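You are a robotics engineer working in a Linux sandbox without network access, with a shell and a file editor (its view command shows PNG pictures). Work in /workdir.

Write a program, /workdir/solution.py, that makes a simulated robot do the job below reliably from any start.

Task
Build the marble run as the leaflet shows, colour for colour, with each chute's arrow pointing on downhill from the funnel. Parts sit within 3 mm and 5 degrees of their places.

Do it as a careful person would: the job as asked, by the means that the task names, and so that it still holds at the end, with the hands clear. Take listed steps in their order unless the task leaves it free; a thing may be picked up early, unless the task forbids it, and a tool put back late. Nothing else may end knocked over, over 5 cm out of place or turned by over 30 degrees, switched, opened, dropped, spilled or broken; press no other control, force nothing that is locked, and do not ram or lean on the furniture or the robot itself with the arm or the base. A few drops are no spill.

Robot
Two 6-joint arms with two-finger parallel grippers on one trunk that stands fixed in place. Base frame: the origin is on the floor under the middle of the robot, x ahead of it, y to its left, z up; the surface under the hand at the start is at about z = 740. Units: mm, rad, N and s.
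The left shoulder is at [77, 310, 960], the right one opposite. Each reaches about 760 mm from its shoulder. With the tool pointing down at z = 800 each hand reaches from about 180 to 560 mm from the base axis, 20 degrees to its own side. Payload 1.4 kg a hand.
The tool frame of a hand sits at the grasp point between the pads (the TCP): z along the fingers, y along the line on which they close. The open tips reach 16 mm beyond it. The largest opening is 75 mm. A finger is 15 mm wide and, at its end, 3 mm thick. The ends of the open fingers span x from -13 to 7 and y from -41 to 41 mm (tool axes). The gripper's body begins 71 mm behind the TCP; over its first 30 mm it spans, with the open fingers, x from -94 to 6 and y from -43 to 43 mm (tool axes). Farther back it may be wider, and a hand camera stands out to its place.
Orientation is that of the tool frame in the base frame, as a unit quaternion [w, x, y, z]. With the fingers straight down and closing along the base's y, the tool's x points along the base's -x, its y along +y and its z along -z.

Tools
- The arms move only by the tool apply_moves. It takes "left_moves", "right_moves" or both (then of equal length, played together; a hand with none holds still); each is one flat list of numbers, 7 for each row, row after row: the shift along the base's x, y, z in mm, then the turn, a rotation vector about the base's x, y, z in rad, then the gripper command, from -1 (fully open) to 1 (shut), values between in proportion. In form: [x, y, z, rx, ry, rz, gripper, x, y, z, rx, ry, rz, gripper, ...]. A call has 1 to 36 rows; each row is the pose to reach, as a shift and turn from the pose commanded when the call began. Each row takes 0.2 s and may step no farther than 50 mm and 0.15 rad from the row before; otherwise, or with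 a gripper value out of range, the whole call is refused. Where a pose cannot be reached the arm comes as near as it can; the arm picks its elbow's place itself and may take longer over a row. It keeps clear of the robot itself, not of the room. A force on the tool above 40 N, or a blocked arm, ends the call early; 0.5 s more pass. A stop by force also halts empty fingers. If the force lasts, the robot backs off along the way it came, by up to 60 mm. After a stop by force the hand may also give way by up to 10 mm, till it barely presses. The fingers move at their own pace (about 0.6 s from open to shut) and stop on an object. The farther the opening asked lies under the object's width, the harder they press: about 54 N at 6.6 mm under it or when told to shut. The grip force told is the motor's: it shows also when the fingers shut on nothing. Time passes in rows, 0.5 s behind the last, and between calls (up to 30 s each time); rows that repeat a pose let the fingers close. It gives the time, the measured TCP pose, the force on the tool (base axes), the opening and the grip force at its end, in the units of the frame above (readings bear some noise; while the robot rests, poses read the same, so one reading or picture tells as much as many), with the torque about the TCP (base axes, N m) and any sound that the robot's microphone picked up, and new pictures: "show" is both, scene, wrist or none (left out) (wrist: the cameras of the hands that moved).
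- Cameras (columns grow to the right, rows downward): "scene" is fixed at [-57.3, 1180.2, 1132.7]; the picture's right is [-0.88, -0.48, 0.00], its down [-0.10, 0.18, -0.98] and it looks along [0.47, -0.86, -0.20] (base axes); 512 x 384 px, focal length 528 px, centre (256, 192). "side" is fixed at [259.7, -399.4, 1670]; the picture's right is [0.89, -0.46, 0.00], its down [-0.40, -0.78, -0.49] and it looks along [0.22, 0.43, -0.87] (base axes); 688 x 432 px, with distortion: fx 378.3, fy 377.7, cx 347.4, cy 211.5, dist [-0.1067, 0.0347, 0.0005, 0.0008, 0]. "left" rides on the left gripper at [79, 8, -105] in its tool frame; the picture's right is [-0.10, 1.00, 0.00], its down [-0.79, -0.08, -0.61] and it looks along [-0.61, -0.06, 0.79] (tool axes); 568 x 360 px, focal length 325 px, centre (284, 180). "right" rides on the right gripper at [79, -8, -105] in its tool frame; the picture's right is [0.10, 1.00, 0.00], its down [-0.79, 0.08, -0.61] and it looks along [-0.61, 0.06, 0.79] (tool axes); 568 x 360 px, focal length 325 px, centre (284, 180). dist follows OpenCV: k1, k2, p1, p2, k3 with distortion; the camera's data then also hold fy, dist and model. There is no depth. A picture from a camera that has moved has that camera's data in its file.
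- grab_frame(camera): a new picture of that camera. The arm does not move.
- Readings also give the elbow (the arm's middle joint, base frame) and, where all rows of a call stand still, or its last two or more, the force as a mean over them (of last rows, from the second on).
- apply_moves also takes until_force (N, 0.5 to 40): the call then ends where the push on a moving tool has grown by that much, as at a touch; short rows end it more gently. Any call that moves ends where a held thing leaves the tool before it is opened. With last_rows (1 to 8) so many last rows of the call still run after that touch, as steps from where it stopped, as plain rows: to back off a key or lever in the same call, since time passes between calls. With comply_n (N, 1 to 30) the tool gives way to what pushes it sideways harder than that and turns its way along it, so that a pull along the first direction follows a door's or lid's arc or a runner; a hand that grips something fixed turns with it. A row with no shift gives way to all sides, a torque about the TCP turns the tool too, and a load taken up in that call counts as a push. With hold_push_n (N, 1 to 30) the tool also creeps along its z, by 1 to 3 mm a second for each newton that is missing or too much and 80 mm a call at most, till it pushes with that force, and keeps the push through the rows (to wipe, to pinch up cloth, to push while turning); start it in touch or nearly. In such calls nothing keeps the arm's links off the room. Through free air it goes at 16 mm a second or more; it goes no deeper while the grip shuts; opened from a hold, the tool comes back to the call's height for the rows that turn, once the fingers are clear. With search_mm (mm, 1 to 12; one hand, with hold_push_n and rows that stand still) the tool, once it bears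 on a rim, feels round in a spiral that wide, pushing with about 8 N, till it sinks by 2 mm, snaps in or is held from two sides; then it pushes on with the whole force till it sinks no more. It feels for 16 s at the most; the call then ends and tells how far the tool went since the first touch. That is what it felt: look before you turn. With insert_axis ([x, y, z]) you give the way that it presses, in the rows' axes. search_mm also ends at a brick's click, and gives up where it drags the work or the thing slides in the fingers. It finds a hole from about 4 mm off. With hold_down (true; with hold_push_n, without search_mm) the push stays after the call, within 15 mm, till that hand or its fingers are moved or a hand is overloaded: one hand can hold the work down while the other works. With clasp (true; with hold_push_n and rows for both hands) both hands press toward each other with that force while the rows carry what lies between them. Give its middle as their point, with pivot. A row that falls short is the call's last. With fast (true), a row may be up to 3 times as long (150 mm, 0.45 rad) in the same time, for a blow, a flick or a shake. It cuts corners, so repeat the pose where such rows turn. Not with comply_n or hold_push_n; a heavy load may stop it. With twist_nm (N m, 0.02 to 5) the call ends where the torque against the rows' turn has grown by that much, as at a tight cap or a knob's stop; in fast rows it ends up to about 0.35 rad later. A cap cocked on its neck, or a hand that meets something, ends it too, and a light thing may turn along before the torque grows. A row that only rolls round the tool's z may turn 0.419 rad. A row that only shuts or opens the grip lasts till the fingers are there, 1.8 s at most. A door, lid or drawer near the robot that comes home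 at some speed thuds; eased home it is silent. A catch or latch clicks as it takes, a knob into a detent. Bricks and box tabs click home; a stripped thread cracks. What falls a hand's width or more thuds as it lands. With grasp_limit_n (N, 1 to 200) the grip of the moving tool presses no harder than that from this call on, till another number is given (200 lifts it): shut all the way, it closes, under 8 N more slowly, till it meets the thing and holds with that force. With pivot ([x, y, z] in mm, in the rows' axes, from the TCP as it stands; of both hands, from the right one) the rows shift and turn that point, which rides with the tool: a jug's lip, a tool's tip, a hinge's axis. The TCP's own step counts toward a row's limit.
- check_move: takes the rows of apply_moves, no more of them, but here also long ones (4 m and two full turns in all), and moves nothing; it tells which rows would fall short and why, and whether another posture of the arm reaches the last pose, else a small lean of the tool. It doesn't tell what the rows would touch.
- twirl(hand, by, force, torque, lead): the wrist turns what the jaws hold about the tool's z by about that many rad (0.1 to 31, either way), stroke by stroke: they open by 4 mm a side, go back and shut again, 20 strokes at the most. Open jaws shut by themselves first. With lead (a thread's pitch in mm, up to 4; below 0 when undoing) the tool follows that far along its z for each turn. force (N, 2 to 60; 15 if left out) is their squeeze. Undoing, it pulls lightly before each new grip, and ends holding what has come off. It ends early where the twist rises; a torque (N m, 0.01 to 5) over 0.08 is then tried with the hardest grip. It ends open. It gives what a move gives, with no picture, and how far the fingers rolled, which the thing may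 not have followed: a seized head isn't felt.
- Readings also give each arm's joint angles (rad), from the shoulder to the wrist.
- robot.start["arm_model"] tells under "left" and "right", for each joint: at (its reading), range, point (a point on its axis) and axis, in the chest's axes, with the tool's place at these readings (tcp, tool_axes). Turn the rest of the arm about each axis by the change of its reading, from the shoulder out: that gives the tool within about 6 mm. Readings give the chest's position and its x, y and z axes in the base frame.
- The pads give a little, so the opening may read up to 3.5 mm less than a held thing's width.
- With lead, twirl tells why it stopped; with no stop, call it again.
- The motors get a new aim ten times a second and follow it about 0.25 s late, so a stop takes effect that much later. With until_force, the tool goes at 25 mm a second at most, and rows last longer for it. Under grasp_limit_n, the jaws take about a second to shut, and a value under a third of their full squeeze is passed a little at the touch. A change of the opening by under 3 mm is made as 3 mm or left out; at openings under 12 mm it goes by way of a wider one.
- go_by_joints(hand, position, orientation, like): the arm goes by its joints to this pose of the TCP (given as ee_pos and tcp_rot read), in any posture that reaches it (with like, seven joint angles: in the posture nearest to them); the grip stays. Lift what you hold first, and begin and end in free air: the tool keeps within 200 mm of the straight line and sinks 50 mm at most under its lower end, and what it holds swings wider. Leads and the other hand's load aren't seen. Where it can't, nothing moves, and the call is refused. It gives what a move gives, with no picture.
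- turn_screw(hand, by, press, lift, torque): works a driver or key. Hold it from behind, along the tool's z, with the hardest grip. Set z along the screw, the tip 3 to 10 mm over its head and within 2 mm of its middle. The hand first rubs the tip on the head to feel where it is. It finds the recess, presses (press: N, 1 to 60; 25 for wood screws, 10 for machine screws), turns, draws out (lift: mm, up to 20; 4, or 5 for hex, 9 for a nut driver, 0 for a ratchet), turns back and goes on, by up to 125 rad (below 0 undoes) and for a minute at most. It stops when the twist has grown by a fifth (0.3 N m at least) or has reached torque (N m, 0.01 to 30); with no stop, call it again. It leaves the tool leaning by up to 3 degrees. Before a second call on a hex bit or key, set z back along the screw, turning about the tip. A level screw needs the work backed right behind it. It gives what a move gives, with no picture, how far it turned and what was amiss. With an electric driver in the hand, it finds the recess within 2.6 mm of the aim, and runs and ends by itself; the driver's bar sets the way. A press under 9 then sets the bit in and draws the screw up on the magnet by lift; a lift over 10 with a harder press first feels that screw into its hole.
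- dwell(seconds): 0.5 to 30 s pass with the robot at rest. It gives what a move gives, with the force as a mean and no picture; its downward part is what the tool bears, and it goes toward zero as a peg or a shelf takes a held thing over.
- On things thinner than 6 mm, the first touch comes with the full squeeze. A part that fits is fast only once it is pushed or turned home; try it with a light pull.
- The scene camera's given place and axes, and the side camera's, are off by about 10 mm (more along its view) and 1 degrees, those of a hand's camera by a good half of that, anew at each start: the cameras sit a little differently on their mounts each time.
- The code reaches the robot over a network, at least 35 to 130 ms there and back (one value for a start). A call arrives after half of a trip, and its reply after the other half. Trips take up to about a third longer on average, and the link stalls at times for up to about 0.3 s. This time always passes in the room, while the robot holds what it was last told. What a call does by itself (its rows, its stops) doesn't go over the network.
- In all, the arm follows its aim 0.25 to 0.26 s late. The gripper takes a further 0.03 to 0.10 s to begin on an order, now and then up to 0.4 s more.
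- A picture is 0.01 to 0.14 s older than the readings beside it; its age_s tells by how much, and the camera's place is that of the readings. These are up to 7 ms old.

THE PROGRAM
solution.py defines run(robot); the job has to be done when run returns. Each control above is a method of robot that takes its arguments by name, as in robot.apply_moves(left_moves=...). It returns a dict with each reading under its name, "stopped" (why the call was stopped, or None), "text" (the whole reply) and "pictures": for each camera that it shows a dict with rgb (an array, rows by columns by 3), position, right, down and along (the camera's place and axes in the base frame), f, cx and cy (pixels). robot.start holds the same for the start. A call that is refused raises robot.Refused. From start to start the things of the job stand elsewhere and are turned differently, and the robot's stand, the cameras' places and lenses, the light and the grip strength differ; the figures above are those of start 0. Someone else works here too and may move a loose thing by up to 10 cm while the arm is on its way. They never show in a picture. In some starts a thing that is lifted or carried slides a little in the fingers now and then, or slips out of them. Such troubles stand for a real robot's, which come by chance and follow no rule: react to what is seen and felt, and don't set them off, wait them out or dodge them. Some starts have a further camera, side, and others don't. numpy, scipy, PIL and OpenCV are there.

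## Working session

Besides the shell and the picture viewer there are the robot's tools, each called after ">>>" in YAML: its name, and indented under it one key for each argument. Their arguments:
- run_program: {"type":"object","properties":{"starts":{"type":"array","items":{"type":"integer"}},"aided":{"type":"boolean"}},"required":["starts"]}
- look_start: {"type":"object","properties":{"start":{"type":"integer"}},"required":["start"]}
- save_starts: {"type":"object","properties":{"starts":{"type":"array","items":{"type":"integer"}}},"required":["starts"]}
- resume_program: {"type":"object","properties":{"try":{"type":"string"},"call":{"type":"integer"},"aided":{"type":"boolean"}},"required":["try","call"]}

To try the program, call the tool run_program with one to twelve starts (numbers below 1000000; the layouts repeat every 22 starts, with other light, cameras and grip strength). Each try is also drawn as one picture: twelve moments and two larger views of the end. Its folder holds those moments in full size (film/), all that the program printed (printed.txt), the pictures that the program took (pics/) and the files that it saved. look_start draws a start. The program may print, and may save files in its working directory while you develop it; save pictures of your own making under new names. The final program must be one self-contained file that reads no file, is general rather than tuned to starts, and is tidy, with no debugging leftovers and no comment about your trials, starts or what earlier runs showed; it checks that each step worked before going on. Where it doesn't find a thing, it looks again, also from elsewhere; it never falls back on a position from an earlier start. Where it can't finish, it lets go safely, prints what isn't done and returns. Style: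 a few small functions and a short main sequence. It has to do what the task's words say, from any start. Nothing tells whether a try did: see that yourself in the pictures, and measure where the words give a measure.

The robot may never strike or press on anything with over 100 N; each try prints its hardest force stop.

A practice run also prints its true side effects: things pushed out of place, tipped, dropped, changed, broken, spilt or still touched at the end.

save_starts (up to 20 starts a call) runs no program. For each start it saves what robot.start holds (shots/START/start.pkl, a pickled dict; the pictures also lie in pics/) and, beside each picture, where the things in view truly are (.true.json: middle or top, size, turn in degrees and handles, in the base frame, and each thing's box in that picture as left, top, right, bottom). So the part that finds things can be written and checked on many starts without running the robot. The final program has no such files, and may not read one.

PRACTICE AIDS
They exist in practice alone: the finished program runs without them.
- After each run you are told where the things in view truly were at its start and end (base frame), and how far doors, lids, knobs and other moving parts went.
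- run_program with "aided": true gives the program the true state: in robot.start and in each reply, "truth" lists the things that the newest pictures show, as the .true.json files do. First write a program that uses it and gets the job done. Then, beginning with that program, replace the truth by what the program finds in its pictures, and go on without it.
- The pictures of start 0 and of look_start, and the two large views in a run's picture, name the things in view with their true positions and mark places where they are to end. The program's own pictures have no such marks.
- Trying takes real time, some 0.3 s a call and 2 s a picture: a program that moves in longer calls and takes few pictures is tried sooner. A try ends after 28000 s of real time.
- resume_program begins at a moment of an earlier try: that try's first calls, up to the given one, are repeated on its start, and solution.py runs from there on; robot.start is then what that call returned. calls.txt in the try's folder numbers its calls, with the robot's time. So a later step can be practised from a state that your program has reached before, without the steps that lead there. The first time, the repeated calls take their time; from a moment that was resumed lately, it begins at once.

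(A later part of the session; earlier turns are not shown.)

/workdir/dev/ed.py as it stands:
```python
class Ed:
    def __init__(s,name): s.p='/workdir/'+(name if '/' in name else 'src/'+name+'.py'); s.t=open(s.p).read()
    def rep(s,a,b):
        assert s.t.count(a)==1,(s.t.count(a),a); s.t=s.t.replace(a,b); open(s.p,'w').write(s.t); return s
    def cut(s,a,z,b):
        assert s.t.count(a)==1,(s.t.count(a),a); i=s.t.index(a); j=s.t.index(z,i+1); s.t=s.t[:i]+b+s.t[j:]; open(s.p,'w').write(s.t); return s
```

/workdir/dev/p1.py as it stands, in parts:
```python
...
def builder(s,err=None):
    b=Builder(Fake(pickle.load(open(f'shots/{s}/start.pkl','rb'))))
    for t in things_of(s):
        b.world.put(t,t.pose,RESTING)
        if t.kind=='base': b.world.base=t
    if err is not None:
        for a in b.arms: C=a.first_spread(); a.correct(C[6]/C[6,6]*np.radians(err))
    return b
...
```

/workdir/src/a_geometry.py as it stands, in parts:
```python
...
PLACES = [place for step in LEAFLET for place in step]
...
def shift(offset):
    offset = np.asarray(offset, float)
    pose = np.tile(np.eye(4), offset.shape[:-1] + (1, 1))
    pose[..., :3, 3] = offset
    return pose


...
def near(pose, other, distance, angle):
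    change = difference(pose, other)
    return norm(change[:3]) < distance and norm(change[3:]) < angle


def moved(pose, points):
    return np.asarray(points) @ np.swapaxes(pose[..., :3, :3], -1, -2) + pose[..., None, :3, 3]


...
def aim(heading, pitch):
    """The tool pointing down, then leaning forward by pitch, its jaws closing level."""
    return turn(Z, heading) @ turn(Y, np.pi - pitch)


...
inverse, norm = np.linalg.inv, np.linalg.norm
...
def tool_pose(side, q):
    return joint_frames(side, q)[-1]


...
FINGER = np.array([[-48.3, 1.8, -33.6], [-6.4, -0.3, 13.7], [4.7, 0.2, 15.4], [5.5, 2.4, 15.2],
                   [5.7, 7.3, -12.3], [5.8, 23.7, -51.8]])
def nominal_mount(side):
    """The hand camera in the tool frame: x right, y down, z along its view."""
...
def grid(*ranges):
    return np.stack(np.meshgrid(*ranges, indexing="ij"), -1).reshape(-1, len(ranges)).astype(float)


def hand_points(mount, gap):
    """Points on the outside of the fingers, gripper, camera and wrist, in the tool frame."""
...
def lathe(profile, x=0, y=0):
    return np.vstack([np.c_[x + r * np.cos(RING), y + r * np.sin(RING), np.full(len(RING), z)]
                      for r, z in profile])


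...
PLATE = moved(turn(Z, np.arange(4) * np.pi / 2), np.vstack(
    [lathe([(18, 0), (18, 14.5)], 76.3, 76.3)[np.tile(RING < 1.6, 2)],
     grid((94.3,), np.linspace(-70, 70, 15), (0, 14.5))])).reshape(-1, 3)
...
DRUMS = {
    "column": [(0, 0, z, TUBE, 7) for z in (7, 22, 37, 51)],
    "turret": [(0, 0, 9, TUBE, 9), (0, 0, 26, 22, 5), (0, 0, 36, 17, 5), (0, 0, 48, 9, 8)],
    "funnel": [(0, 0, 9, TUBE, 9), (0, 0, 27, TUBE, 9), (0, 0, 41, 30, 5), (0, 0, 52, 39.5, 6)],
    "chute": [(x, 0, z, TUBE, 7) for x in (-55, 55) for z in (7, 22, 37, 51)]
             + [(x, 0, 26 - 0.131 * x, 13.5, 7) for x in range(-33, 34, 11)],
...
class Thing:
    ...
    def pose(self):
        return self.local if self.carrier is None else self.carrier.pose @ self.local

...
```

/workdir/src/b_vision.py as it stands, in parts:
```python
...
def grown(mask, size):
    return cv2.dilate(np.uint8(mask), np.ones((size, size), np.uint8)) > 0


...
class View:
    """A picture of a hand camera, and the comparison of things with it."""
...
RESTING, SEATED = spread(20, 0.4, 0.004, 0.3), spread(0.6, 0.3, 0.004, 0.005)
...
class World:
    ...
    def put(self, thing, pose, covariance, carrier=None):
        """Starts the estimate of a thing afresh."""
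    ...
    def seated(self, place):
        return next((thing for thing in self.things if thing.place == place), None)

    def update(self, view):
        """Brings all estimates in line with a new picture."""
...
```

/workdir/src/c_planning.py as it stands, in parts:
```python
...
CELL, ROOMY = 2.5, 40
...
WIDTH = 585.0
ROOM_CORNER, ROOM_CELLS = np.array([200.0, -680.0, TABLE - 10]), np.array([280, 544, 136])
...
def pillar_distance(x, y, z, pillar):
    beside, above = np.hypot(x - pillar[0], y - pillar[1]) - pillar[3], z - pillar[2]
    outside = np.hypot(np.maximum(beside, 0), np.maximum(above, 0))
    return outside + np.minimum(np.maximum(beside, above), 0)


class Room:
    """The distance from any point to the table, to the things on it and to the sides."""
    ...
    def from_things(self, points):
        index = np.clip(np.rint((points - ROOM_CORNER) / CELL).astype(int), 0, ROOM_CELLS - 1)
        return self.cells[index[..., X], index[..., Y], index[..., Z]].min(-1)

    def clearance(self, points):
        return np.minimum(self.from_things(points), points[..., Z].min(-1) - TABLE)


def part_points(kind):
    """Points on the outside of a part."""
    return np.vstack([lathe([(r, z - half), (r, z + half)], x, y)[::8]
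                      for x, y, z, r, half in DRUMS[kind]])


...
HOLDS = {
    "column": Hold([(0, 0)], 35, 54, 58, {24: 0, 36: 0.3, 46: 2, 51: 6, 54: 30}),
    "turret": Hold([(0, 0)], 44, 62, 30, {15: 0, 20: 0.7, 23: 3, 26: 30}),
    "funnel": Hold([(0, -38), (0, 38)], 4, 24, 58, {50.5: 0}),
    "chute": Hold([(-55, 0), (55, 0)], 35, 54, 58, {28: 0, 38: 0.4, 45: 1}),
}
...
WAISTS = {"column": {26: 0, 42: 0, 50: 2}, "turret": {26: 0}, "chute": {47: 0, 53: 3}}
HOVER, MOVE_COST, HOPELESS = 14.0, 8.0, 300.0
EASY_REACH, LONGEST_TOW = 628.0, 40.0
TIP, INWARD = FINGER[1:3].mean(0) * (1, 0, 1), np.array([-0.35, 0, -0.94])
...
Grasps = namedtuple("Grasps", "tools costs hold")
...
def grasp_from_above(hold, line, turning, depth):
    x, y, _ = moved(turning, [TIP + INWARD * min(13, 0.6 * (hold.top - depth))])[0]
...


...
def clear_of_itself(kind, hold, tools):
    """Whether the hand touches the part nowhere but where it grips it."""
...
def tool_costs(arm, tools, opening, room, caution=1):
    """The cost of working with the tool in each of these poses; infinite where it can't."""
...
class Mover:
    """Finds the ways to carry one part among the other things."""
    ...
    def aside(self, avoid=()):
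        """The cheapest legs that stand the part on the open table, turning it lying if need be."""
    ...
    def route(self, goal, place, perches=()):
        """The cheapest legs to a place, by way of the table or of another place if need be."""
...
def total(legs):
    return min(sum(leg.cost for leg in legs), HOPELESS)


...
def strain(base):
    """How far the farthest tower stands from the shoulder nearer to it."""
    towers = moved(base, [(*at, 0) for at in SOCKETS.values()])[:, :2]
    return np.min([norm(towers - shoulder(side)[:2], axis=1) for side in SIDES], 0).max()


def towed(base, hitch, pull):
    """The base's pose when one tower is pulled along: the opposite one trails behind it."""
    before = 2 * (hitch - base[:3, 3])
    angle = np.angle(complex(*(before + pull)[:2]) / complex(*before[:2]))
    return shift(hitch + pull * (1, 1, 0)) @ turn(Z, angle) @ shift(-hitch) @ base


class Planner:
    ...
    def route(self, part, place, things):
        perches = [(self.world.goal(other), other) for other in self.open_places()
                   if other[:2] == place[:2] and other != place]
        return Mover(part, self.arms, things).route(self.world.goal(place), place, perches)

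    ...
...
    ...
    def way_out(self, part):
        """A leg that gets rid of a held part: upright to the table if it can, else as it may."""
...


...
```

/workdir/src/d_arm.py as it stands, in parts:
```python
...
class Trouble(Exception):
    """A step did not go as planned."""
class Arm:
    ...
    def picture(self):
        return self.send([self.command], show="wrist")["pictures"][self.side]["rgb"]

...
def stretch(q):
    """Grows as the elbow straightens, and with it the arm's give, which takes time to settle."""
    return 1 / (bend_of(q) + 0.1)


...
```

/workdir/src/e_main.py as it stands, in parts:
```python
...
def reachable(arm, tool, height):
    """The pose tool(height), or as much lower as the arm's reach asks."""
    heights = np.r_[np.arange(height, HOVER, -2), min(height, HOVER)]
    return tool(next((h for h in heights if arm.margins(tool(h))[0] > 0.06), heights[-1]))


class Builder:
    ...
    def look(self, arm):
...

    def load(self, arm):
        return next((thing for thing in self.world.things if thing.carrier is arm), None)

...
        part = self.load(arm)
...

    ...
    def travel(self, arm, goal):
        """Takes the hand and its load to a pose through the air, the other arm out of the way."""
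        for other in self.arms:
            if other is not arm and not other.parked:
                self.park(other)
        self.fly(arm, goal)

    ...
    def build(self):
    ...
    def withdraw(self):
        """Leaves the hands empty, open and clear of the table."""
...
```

```bash
cd /workdir; python - <<'E'
import sys; sys.path.insert(0,'dev')
from ed import Ed
e=Ed('c_planning')
e.rep('''        axes = [(ROOM_CORNER[i] + CELL * np.arange(ROOM_CELLS[i])).astype(np.float32) for i in range(3)]
        self.cells = np.empty(ROOM_CELLS, np.int8)
        self.cells[:] = np.minimum(WIDTH - abs(axes[Y]), ROOMY)[:, None]
''','''        x, y, z = (np.float32(corner + CELL * np.arange(count))
                   for corner, count in zip(ROOM_CORNER, ROOM_CELLS))
        self.cells = np.empty(ROOM_CELLS, np.int8)
        self.cells[:] = np.minimum(WIDTH - abs(y), ROOMY)[:, None]
''')
e.cut('''                reach = pillar[3] + ROOMY
''','''                self.cells[i, j, k] = np''','''                reach = (pillar[3] + ROOMY) * np.array([-1, 1])
                i = slice(*np.searchsorted(x, pillar[X] + reach))
                j = slice(*np.searchsorted(y, pillar[Y] + reach))
                k = slice(np.searchsorted(z, pillar[Z] + ROOMY))
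                distance = pillar_distance(x[i, None, None], y[j, None], z[k], pillar)
''')
e.rep('''    return np.vstack([lathe([(r, z - half), (r, z + half)], x, y)[::8] for x, y, z, r, half in DRUMS[kind]])
''','''    return np.vstack([lathe([(r, z - half), (r, z + half)], x, y)[::8]
                      for x, y, z, r, half in DRUMS[kind]])
''')
e.cut('def grasp_from_above','def clear_of_itself','''def grasp_from_above(hold, line, turning, depth):
    x, y, _ = moved(turning, [TIP + INWARD * min(13, 0.6 * (hold.top - depth))])[0]
    lowest = moved(turning, FINGER[1:3])[:, Z].min()
    return shift((line[X] - x, line[Y] - y, depth - lowest)) @ turning


def skew_cost(line, heading):
    """A chute is held across its length: else a finger meets the trough, or a tube is unseen."""
    angle = np.degrees(np.arccos(-np.sign(line[X]) * np.cos(heading)))
    return np.interp(angle, (40, 50, 60, 90, 120, 130), (60, 2, 0, 0, 5, 25))


def standing_grasps(kind, headings):
    """The tool's poses on a part that stands, and their costs."""
    hold = HOLDS[kind]
    pitches = np.arange(10, 56, 9) if kind == "chute" else np.r_[10:46:7, 48:73:2]
    for line, heading, pitch, depth in product(hold.lines, headings, pitches, hold.depths):
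        tool = grasp_from_above(hold, line, aim(heading, np.radians(pitch)), depth)
        skew = skew_cost(line, heading) if kind == "chute" else 0
        yield tool, hold.depths[depth] + ((pitch - 30) / 22) ** 2 + skew


def lying_grasps(kind, headings):
    """The tool's poses all round a part that has fallen over, and their costs."""
    headings = [heading for heading in headings if kind != "chute" or abs(np.cos(heading)) < 0.4]
    pitches, lines = np.radians(range(-170, 181, 10)), HOLDS[kind].lines
    for line, heading, pitch, waist, depth in product(lines, headings, pitches, WAISTS[kind], (8, 4)):
        tool = shift((*line, waist)) @ aim(heading, pitch) @ shift(-TIP - depth * INWARD)
        yield tool, WAISTS[kind][waist] + 4 - depth / 2


@lru_cache(None)
def grasps(kind, standing):
    headings = np.radians(np.arange(0, 360, 10)) if kind == "chute" else [0.0]
    options = standing_grasps if standing or kind == "funnel" else lying_grasps
    tools, costs = map(np.array, zip(*options(kind, headings)))
    free = clear_of_itself(kind, HOLDS[kind], tools)
    return Grasps(tools[free], costs[free], HOLDS[kind])


''')
e.rep('''    pitches, lines = np.radians(range(-170, 181, 10)), HOLDS[kind].lines
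    for line, heading, pitch, waist, depth in product(lines, headings, pitches, WAISTS[kind], (8, 4)):
''','''    pitches, lines, waists = np.radians(range(-170, 181, 10)), HOLDS[kind].lines, WAISTS[kind]
    for line, heading, pitch, waist, depth in product(lines, headings, pitches, waists, (8, 4)):
''')
e.rep('yield tool, WAISTS[kind][waist] + 4','yield tool, waists[waist] + 4')
e.rep('''        gripped = centre_x * tools[:, X, 3] >= 1500 if kind == "chute" else radius < 23 or hold.width < 5
''','''        gripped = radius < 23 or hold.width < 5
        if kind == "chute":
            gripped = centre_x * tools[:, X, 3] >= 1500
''')
e.cut('''    tried = sum(''','''    return costs
''','''    tried = sum((norm(tools[:, :3, 3] - pose[:3, 3], axis=1) < 70)
                & (tools[:, :3, Z] @ pose[:3, Z] > 0.985) for pose in arm.setbacks)
    posture = ((0.22 / margin[usable]) ** 1.5 + np.minimum((0.43 / reach[usable]) ** 4, 60)
               + (q[:, 4] / 0.6) ** 2 + (q[:, 5] / 1.5) ** 2)
    costs[usable] = crowding + posture + 6 * (room.from_things(sight) < 4) + 4 * tried
''')
e.rep('''        return min(routes, key=total, default=[self.leg(self.start, self.start)._replace(cost=np.inf)])
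''','''        nowhere = self.leg(self.start, self.start)._replace(cost=np.inf)
        return min(routes, key=total, default=[nowhere])
''')
e.rep('''        if total(legs) < 2.6 * MOVE_COST or np.isinf([self.start.costs.min(), end.costs.min()]).any():
''','''        if total(legs) < 2.6 * MOVE_COST or np.isinf(self.start.costs.min() + end.costs.min()):
''')
e.rep('''    return np.vstack([moved(leg.start, hand), moved(leg.end, np.vstack([hand, part_points(leg.part.kind)]))])
''','''    loaded = np.vstack([hand, part_points(leg.part.kind)])
    return np.vstack([moved(leg.start, hand), moved(leg.end, loaded)])
''')
e.rep('''"""What it will cost to bring a part to the last place of its kind, when the run has grown."""''','''"""The cost of bringing a part to the last place of its kind, when the run has grown."""''')
e.rep('''        loose = [thing for thing in self.world.loose() if thing is not part]
        ideal = self.route(part, place, [thing for thing in self.world.things if thing not in loose])
''','''        things = self.world.things
        loose = [thing for thing in self.world.loose() if thing is not part]
        ideal = self.route(part, place, [thing for thing in things if thing not in loose])
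''')
e.rep('''Mover(thing, self.arms, self.world.things).aside(needed''','''Mover(thing, self.arms, things).aside(needed''')
e.rep('''"""The way to fill a place, with the part that would suffer most from being left for later."""''','''"""The way to fill a place, with the part that would be hardest to bring later."""''')
e.cut('''    def towing(self):''','''    def way_out(self''','''    def pulls(self, part):
        """The legs that bring the base nearer by this column, through free room."""
        base, room = self.world.base.pose, Room(self.world.loose())
        mover = Mover(part, self.arms, self.world.things)
        leg = mover.leg(mover.start, mover.start)
        for pull in grid(range(-60, 1, 10), range(-40, 41, 10), (0,)):
            poses = np.array([towed(base, leg.start[:3, 3], share * pull) for share in (0.5, 1)])
            gain, end = strain(base) - strain(poses[-1]), shift(pull) @ leg.start
            if gain > 15 and near(poses[-1], base, LONGEST_TOW, 0.25):
                tools = (end @ leg.grasp)[None]
                cost = leg.cost + tool_costs(leg.arm, tools, leg.hold.opening, mover.room)[0]
                if cost < HOPELESS and room.from_things(moved(poses, PLATE)).min() >= 12:
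                    yield leg._replace(cost=cost + 0.1 * norm(pull) - gain, end=end)

    def towing(self):
        """A leg that pulls a far base a little nearer by a column that has nothing on it."""
        if strain(self.world.base.pose) <= EASY_REACH:
            return None
        built = [thing for thing in self.world.things if thing.place]
        heights = Counter(tower for part in built for tower in part.place.towers)
        handles = [part for part in built if heights[part.place.towers[0]] == 1]
        legs = (leg for part in handles for leg in self.pulls(part))
        return min(legs, key=lambda leg: leg.cost, default=None)

''')
e.rep('''    steps = norm(np.diff(poses[:, :3, 3], axis=0), axis=1) + 60 * norm(np.diff(path, axis=0), axis=1)
''','''    steps = strides(poses[:, :3, 3]) + 60 * strides(path)
''')
e.rep('''def between(first, last):''','''def strides(path):
    return norm(np.diff(path, axis=0), axis=1)


def between(first, last):''')

e=Ed('d_arm')
e.rep('''        self.robot, self.side = robot, side
        self.mount, self.calibrated, self.located, self.parked = nominal_mount(side), False, False, False
''','''        self.robot, self.side, self.mount = robot, side, nominal_mount(side)
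        self.calibrated = self.located = self.parked = False
''')
e.rep('''        steps = norm(np.diff(tool_pose(self.side, path)[:, :3, 3], axis=0), axis=1)
''','''        steps = strides(tool_pose(self.side, path)[:, :3, 3])
''')
e.rep('''        rows = np.max([steps / pace, norm(np.diff(path, axis=0), axis=1) / 0.09,
                       11 * abs(np.diff(stretch(path)))], 0)
''','''        rows = np.max([steps / pace, strides(path) / 0.09, 11 * abs(np.diff(stretch(path)))], 0)
''')

e=Ed('e_main')
e.rep('''        """Comes to tool(height), and looks first from where the hand and its load have room to be off."""
''','''        """Comes to tool(height), looking first from where hand and load have room to be off."""
''')
e.rep('''        points = hand_points(arm.mount, arm.gap)
        for _ in range(4):
            lift, room = 0, self.room()
            if not near(arm.pose, tool(height), 75, 0.15) or norm((arm.pose - tool(0))[:2, 3]) > 15:
                lifts = range(30 if loaded and leg.part.kind == "chute" else 0, 61, 10)
                lift = next((lift for lift in lifts if room.clearance(moved(tool(height + lift), points)) >= 12), 0)
            self.travel(arm, reachable(arm, tool, height + lift))
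            self.look(arm)
            if tool_costs(arm, tool(0)[None], leg.hold.opening, self.room(leg.part), 0)[0] == np.inf:
''','''        points = hand_points(arm.mount, arm.gap)
        lookouts = height + np.arange(30 if loaded and leg.part.kind == "chute" else 0, 61, 10)
        for _ in range(4):
            stop, room = height, self.room()
            if not near(arm.pose, tool(height), 75, 0.15) or norm((arm.pose - tool(0))[:2, 3]) > 15:
                roomy = (h for h in lookouts if room.clearance(moved(tool(h), points)) >= 12)
                stop = next(roomy, height)
            self.travel(arm, reachable(arm, tool, stop))
            self.look(arm)
            if np.isinf(tool_costs(arm, tool(0)[None], leg.hold.opening, self.room(leg.part), 0)):
''')
e.rep('''            if part not in world.things or part.place != perch or not near(pose, leg.start, 14, 0.2):
''','''            if not (part in world.things and part.place == perch and near(pose, leg.start, 14, 0.2)):
''')
e.rep('''            self.world.put(base, towed(base.pose, leg.part.pose[:3, 3], (arm.pose - before)[:3, 3]), RESTING)
''','''            expected = towed(base.pose, leg.part.pose[:3, 3], (arm.pose - before)[:3, 3])
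            self.world.put(base, expected, RESTING)
''')
e.rep('''"""Takes the next step. A far base is pulled nearer before the first chute covers its columns."""''','''"""Takes the next step. A far base is pulled nearer before a chute covers its columns."""''')
e.rep('''    def look(self, arm):
        self.world.update(View(arm, arm.picture()))
''','''    def look(self, arm):
        view = View(arm, arm.picture())
        if self.has_dropped(arm):
            raise Trouble(f"the {self.load(arm)} has left the fingers")
        self.world.update(view)
''')
e.rep('''    def room(self, *without):''','''    def has_dropped(self, arm):
        part = self.load(arm)
        return part is not None and arm.gap < part.hold.width / 3

    def room(self, *without):''')
e.rep('''            if part is not None and arm.gap < part.hold.width / 2:
''','''            if self.has_dropped(arm):
''')
e.rep('''    builder.build()
    builder.withdraw()
    for place in PLACES:
        if not builder.world.seated(place):
            print(f"Not done: the {place.colour} {place.kind} on the {' and '.join(place.towers)} tower")
''','''    try:
        builder.build()
    finally:
        builder.withdraw()
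    for place in PLACES:
        if not builder.world.seated(place):
            towers = " and ".join(place.towers)
            print(f"Not done: the {place.colour} {place.kind} on the {towers} tower")
''')
E
grep -n '.\{101,\}' src/*.py; grep -h "picked gap" runs/0[23]*/ev.txt | awk '{print $3}' | sort -n | awk '{a[NR]=$1} END{for(i=1;i<=12;i++)printf "%s ",a[i]; print NR}'; for f in src/*.py; do echo $f; head -3 $f | cut -c1-40; echo ...; tail -2 $f | cut -c1-40; done
```

```text
src/e_main.py:154:            if not (part in world.things and part.place == perch and near(pose, leg.start, 14, 0.2)):
1.8 1.8 1.9 1.9 1.9 2.0 2.0 2.0 2.0 2.0 2.0 2.1 958
src/a_geometry.py
"""Builds the marble run of the leaflet 

Units are mm and rad. A pose is a 4 x 4 
...


src/b_vision.py
# --------------------------------------

# For each colour, rows of weights on a 
...
    return (-6 < off[:, Z].min() and off
            and pose[Z, Z] > np.cos(0.06
src/c_planning.py
# --------------------------------------

CELL, ROOMY = 2.5, 40
...
        paths.append(np.vstack([up, betw
    return min(paths, key=lambda path: t
src/d_arm.py


# --------------------------------------
...
    position = x + reach * np.cos(headin
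    return shift(position) @ aim(heading
src/e_main.py


# --------------------------------------
...
            towers = " and ".join(place.
            print(f"Not done: the {place
```

```bash
cd /workdir && wc -l src/*.py && cat src/a_geometry.py
```

```text
  320 src/a_geometry.py
  798 src/b_vision.py
  404 src/c_planning.py
  200 src/d_arm.py
  350 src/e_main.py
 2072 total
"""Builds the marble run of the leaflet with two arms and their hand cameras.

Units are mm and rad. A pose is a 4 x 4 matrix; most geometry also takes stacks of poses.
"""
from collections import Counter, namedtuple
from contextlib import suppress
from functools import lru_cache
from itertools import product

import cv2
import numpy as np
from scipy.linalg import block_diag
from scipy.optimize import least_squares
from scipy.spatial.transform import Rotation

TABLE = 740.0
SOCKETS = {"red": (-55, 55), "blue": (55, 55), "yellow": (55, -55), "green": (-55, -55)}
FIRST_FOOT, STOREY, SPIGOT = 20.0, 48.0, 10.0

# A place of the leaflet: the part, the towers it stands in (a chute's arrow points from the
# first to the second) and its storey.
Place = namedtuple("Place", "colour kind towers storey")
LEAFLET = [
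    [Place(colour, "column", (colour,), 0) for colour in ("red", "blue", "yellow", "green")],
    [Place("blue", "column", ("blue",), 1), Place("red", "column", ("red",), 1)],
    [Place("teal", "chute", ("yellow", "green"), 1)],
    [Place("red", "column", ("red",), 2)],
    [Place("purple", "chute", ("blue", "yellow"), 2)],
    [Place("orange", "chute", ("red", "blue"), 3)],
    [Place("pink", "turret", ("blue",), 4), Place("pink", "turret", ("green",), 2),
     Place("pink", "turret", ("yellow",), 3), Place("yellow", "funnel", ("red",), 4)],
]
PLACES = [place for step in LEAFLET for place in step]


# ---------------------------------------------------------------- poses

X, Y, Z = 0, 1, 2


def shift(offset):
    offset = np.asarray(offset, float)
    pose = np.tile(np.eye(4), offset.shape[:-1] + (1, 1))
    pose[..., :3, 3] = offset
    return pose


def turn(axis, angle):
    pose = np.tile(np.eye(4), np.shape(angle) + (1, 1))
    i, j = (axis + 1) % 3, (axis + 2) % 3
    pose[..., i, i] = pose[..., j, j] = np.cos(angle)
    pose[..., j, i], pose[..., i, j] = np.sin(angle), -np.sin(angle)
    return pose


def twist(motion):
    """The pose for a shift and a rotation vector."""
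    pose = shift(motion[:3])
    pose[:3, :3] = Rotation.from_rotvec(motion[3:6]).as_matrix()
    return pose


def difference(goal, pose):
    """The shift and the rotation vector from pose to goal, in the outer frame's axes."""
    turned = Rotation.from_matrix(goal[:3, :3] @ pose[:3, :3].T)
    return np.r_[goal[:3, 3] - pose[:3, 3], turned.as_rotvec()]


def near(pose, other, distance, angle):
    change = difference(pose, other)
    return norm(change[:3]) < distance and norm(change[3:]) < angle


def moved(pose, points):
    return np.asarray(points) @ np.swapaxes(pose[..., :3, :3], -1, -2) + pose[..., None, :3, 3]


def raised(pose, height):
    return shift((0, 0, height)) @ pose


def aim(heading, pitch):
    """The tool pointing down, then leaning forward by pitch, its jaws closing level."""
    return turn(Z, heading) @ turn(Y, np.pi - pitch)


def unit(vector):
    return vector / norm(vector)


inverse, norm = np.linalg.inv, np.linalg.norm


# ---------------------------------------------------------------- the arm

SIDES = {"left": 1, "right": -1}
LINKS = [((0, 0, 0), Z), ((20, 0, 0), Y), ((0, 0, 264), Y), ((245, 0, 60), Y),
         ((0, 0, -74.3), X), ((0, 0, 0), Z)]
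FLANGE = turn(Y, np.pi) @ shift((44, 0, 166))
UPPER_ARM, FOREARM, ELBOW_BEND, LEAST_BEND = 264.0, np.hypot(245, 60), np.arctan2(245, 60), 0.12
LIMITS = np.array([[-2.4, -1.5, LEAST_BEND - ELBOW_BEND, -3.08, -1.5, -2.03],
                   [2.4, 2.0, 1.45, -0.05, 1.5, 2.03]])


def shoulder(side):
    return np.array([60.0, 300.0 * SIDES[side], 960.0])


def joint_frames(side, q):
    """The poses of the six joints and of the tool."""
    frames = [shift(shoulder(side))]
    for i, (offset, axis) in enumerate(LINKS):
        frames.append(frames[-1] @ shift(offset) @ turn(axis, q[..., i]))
    return frames[1:] + [frames[-1] @ FLANGE]


def tool_pose(side, q):
    return joint_frames(side, q)[-1]


def jacobian(side, q, point):
    """How a point riding with the tool shifts and turns with each joint."""
    frames = joint_frames(side, q)
    axes = np.array([frame[:3, axis] for frame, (_, axis) in zip(frames, LINKS)])
    levers = point - np.array([frame[:3, 3] for frame in frames[:6]])
    return np.vstack([np.cross(axes, levers).T, axes.T])


def solve_joints(side, pose, least_bend=LEAST_BEND):
    """The joint angles for a pose, with the elbow all but straight where it is out of reach."""
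    wrist = pose @ inverse(FLANGE)
    x, y, z = np.moveaxis(wrist[..., :3, 3] - shoulder(side), -1, 0)
    heading = np.arctan2(y, x)
    m = turn(Z, -heading) @ wrist
    lean = np.arctan2(m[..., 0, 2], m[..., 2, 2])
    out, up = np.hypot(x, y) - 20 + 74.3 * np.sin(lean), z + 74.3 * np.cos(lean)
    cosine = (out ** 2 + up ** 2 - UPPER_ARM ** 2 - FOREARM ** 2) / (2 * UPPER_ARM * FOREARM)
    bend = np.maximum(np.arccos(np.clip(cosine, -1, 1)), least_bend)
    lift = np.arctan2(out, up) - np.arctan2(FOREARM * np.sin(bend),
                                            UPPER_ARM + FOREARM * np.cos(bend))
    elbow = bend - ELBOW_BEND
    return np.stack([heading, lift, elbow, lean - lift - elbow,
                     -np.arcsin(np.clip(m[..., 1, 2], -1, 1)),
                     np.arctan2(m[..., 1, 0], m[..., 1, 1])], -1)


def bend_of(q):
    return q[..., 2] + ELBOW_BEND


def leeway(q):
    """How far the joints are from the nearest of their limits."""
    return np.minimum(q - LIMITS[0], LIMITS[1] - q).min(-1)


# The outline of a finger in the tool frame, with y counted from its pad.
FINGER = np.array([[-48.3, 1.8, -33.6], [-6.4, -0.3, 13.7], [4.7, 0.2, 15.4], [5.5, 2.4, 15.2],
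                   [5.7, 7.3, -12.3], [5.8, 23.7, -51.8]])


def nominal_mount(side):
    """The hand camera in the tool frame: x right, y down, z along its view."""
    s = SIDES[side]
    axes = [[-0.1 * s, 0.995, 0], [-0.787, -0.08 * s, -0.611], [-0.608, -0.0615 * s, 0.791]]
    pose = shift((79, 7.8 * s, -104.7))
    pose[:3, :3] = Rotation.from_matrix(np.transpose(axes)).as_matrix()
    return pose


def both_fingers(points, gap):
    points = points + (0, gap / 2, 0)
    return np.vstack([points, points * (1, -1, 1)])


def along(corners, counts):
    """Points spread over the sides of a chain of corners."""
    corners = np.asarray(corners, float)
    return np.vstack([a + (np.arange(n)[:, None] + 0.5) / max(n, 1) * (b - a)
                      for a, b, n in zip(corners, corners[1:], counts)])


def grid(*ranges):
    return np.stack(np.meshgrid(*ranges, indexing="ij"), -1).reshape(-1, len(ranges)).astype(float)


def hand_points(mount, gap):
    """Points on the outside of the fingers, gripper, camera and wrist, in the tool frame."""
    finger = np.vstack([FINGER[1:], along(FINGER, (5, 0, 0, 2, 3)),
                        [(-6, 2.5, 13), (-18, 5, -3), (-30, 9, -18), (-48, 12, -34),
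                         (-66, 14, -56), (-28, 20, -52)]])
    body = grid((-94, -69, -44, -19, 6), (-43, -22, 0, 22, 43), (-66,))
    sides = grid((-94, -44, 6), (-45, 0, 45), (-101, -140))
    wrist = grid((-125, -85, -5), (-38, 0, 38), (-150, -200))
    camera = moved(mount, grid((-13, 0, 13), (-13, 13), (-27, -14, -1)))
    stalk = along([(6, 0, -116), camera.mean(0)], (4,)) + (0, 0, 4)
    return np.vstack([both_fingers(finger, gap), body, sides, wrist, camera, stalk])


def forearm_points(side, q):
    """Points on the lower side of the forearm and of the wrist's motors."""
    frames = joint_frames(side, q)
    return np.concatenate([moved(frames[2], grid((80, 130, 180, 230, 280), (-35, 0, 35), (22,))),
                           moved(frames[3], grid((-40, 40), (-40, 0, 40), (-40, -100)))], -2)


# ---------------------------------------------------------------- the parts

RING = np.linspace(0, 2 * np.pi, 48, endpoint=False)
TUBE, PLUG, CHAMFER = 17.6, 14.4, 1.3


def lathe(profile, x=0, y=0):
    return np.vstack([np.c_[x + r * np.cos(RING), y + r * np.sin(RING), np.full(len(RING), z)]
                      for r, z in profile])


def stem(top, x=0):
    return [lathe([(PLUG - CHAMFER, 0), (PLUG, CHAMFER), (PLUG, SPIGOT)], x),
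            lathe([(TUBE, SPIGOT), (TUBE, top)], x)]


def trough(start, end):
    return np.array([(x, y, z - 0.131 * x) for x in (start, end) for y in (-12.5, 12.5)
                     for z in (19.2, 32.8)])


# The convex pieces of each kind of part; z runs up from its foot, a chute's arrow along x.
SHAPES = {
    "column": stem(58),
    "turret": stem(22) + [lathe([(21.9, 22), (21.9, 30.3), (2.1, 55.8)])],
    "funnel": stem(34) + [lathe([(TUBE, 34), (39.5, 50), (39.5, 57.6)])],
    "chute": stem(58, -55) + stem(58, 55) + [trough(-42, 0), trough(0, 42)],
}
PLATE = moved(turn(Z, np.arange(4) * np.pi / 2), np.vstack(
    [lathe([(18, 0), (18, 14.5)], 76.3, 76.3)[np.tile(RING < 1.6, 2)],
     grid((94.3,), np.linspace(-70, 70, 15), (0, 14.5))])).reshape(-1, 3)
FEET = {kind: np.array([(-55.0, 0, 0), (55.0, 0, 0)] if kind == "chute" else [(0.0, 0, 0)])
        for kind in SHAPES}

# Each kind as short upright drums (x, y, z, radius, half height), for keeping clear of it.
DRUMS = {
    "column": [(0, 0, z, TUBE, 7) for z in (7, 22, 37, 51)],
    "turret": [(0, 0, 9, TUBE, 9), (0, 0, 26, 22, 5), (0, 0, 36, 17, 5), (0, 0, 48, 9, 8)],
    "funnel": [(0, 0, 9, TUBE, 9), (0, 0, 27, TUBE, 9), (0, 0, 41, 30, 5), (0, 0, 52, 39.5, 6)],
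    "chute": [(x, 0, z, TUBE, 7) for x in (-55, 55) for z in (7, 22, 37, 51)]
             + [(x, 0, 26 - 0.131 * x, 13.5, 7) for x in range(-33, 34, 11)],
    "base": [(x, y, 2, 25, 2) for x, y in grid(*[np.linspace(-70, 70, 6)] * 2)]
            + [(0.97 * x, 0.97 * y, 7, 7, 7.5) for x, y, z in PLATE if z == 0]
            + [(x, y, 15, TUBE, 15) for x, y in SOCKETS.values()],
}


def seat(place):
    """The pose of a place in the frame of the base."""
    first, last = np.array(SOCKETS[place.towers[0]]), np.array(SOCKETS[place.towers[-1]])
    (x, y), height = last - first, FIRST_FOOT + STOREY * place.storey
    return shift((*(first + last) / 2, height)) @ turn(Z, np.arctan2(y, x))


def coloured_pieces(colour, kind):
    if kind != "base":
        return [(colour, piece) for piece in SHAPES[kind]]
    sockets = [(name, lathe(profile, *at)) for name, at in SOCKETS.items()
               for profile in ([(22.3, 3.4), (TUBE, 7.5)], [(TUBE, 7.5), (TUBE, 29.8)])]
    return [("pale", PLATE)] + sockets


def turned_like(kind, pose, model):
    """Of the poses in which a part looks and fits the same, the one turned most like the model."""
    if kind == "chute":
        return pose
    m = pose[:3, :3].T @ model[:3, :3]
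    return pose @ turn(Z, np.arctan2(m[1, 0] - m[0, 1], m[0, 0] + m[1, 1]))


def upright(pose):
    return pose[Z, Z] > 0.95


def on_table(kind, pose):
    """The pose shifted up or down till the part touches the table."""
    points = PLATE if kind == "base" else np.vstack(SHAPES[kind])
    return raised(pose, TABLE - moved(pose, points)[:, Z].min())


class Thing:
    """A part or the base. Its pose is kept in the frame of what carries it: the table (None),
    the base or an arm."""

    def __init__(self, colour, kind, pose):
        self.colour, self.kind, self.local = colour, kind, pose
        self.pieces = coloured_pieces(colour, kind)
        self.carrier = self.place = self.held = self.hold = None
        self.rim = TABLE
        self.change, self.seen, self.arrow = np.zeros(6), 0, 0.0

    @property
    def pose(self):
        return self.local if self.carrier is None else self.carrier.pose @ self.local

    def visible_pieces(self):
        """The pieces, placed, without the spigots that are sunk below the rim they go into."""
        pieces = [(colour, moved(self.pose, piece)) for colour, piece in self.pieces]
        return [(colour, points) for colour, points in pieces if points[:, Z].mean() > self.rim]

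    def motion(self):
        """The twist about the origin that each element of a correction gives the thing."""
        motion = np.eye(6)
        motion[:3, 3:] = np.cross(self.pose[:3, 3], np.eye(3)).T
        return motion

    def correct(self, change):
        """Shifts the thing and turns it about its foot, in the base frame's axes."""
        to_own = self.pose[:3, :3].T
        self.local = self.local @ twist(np.r_[to_own @ change[:3], to_own @ change[3:]])

    def __str__(self):
        return f"{self.colour} {self.kind}"
```

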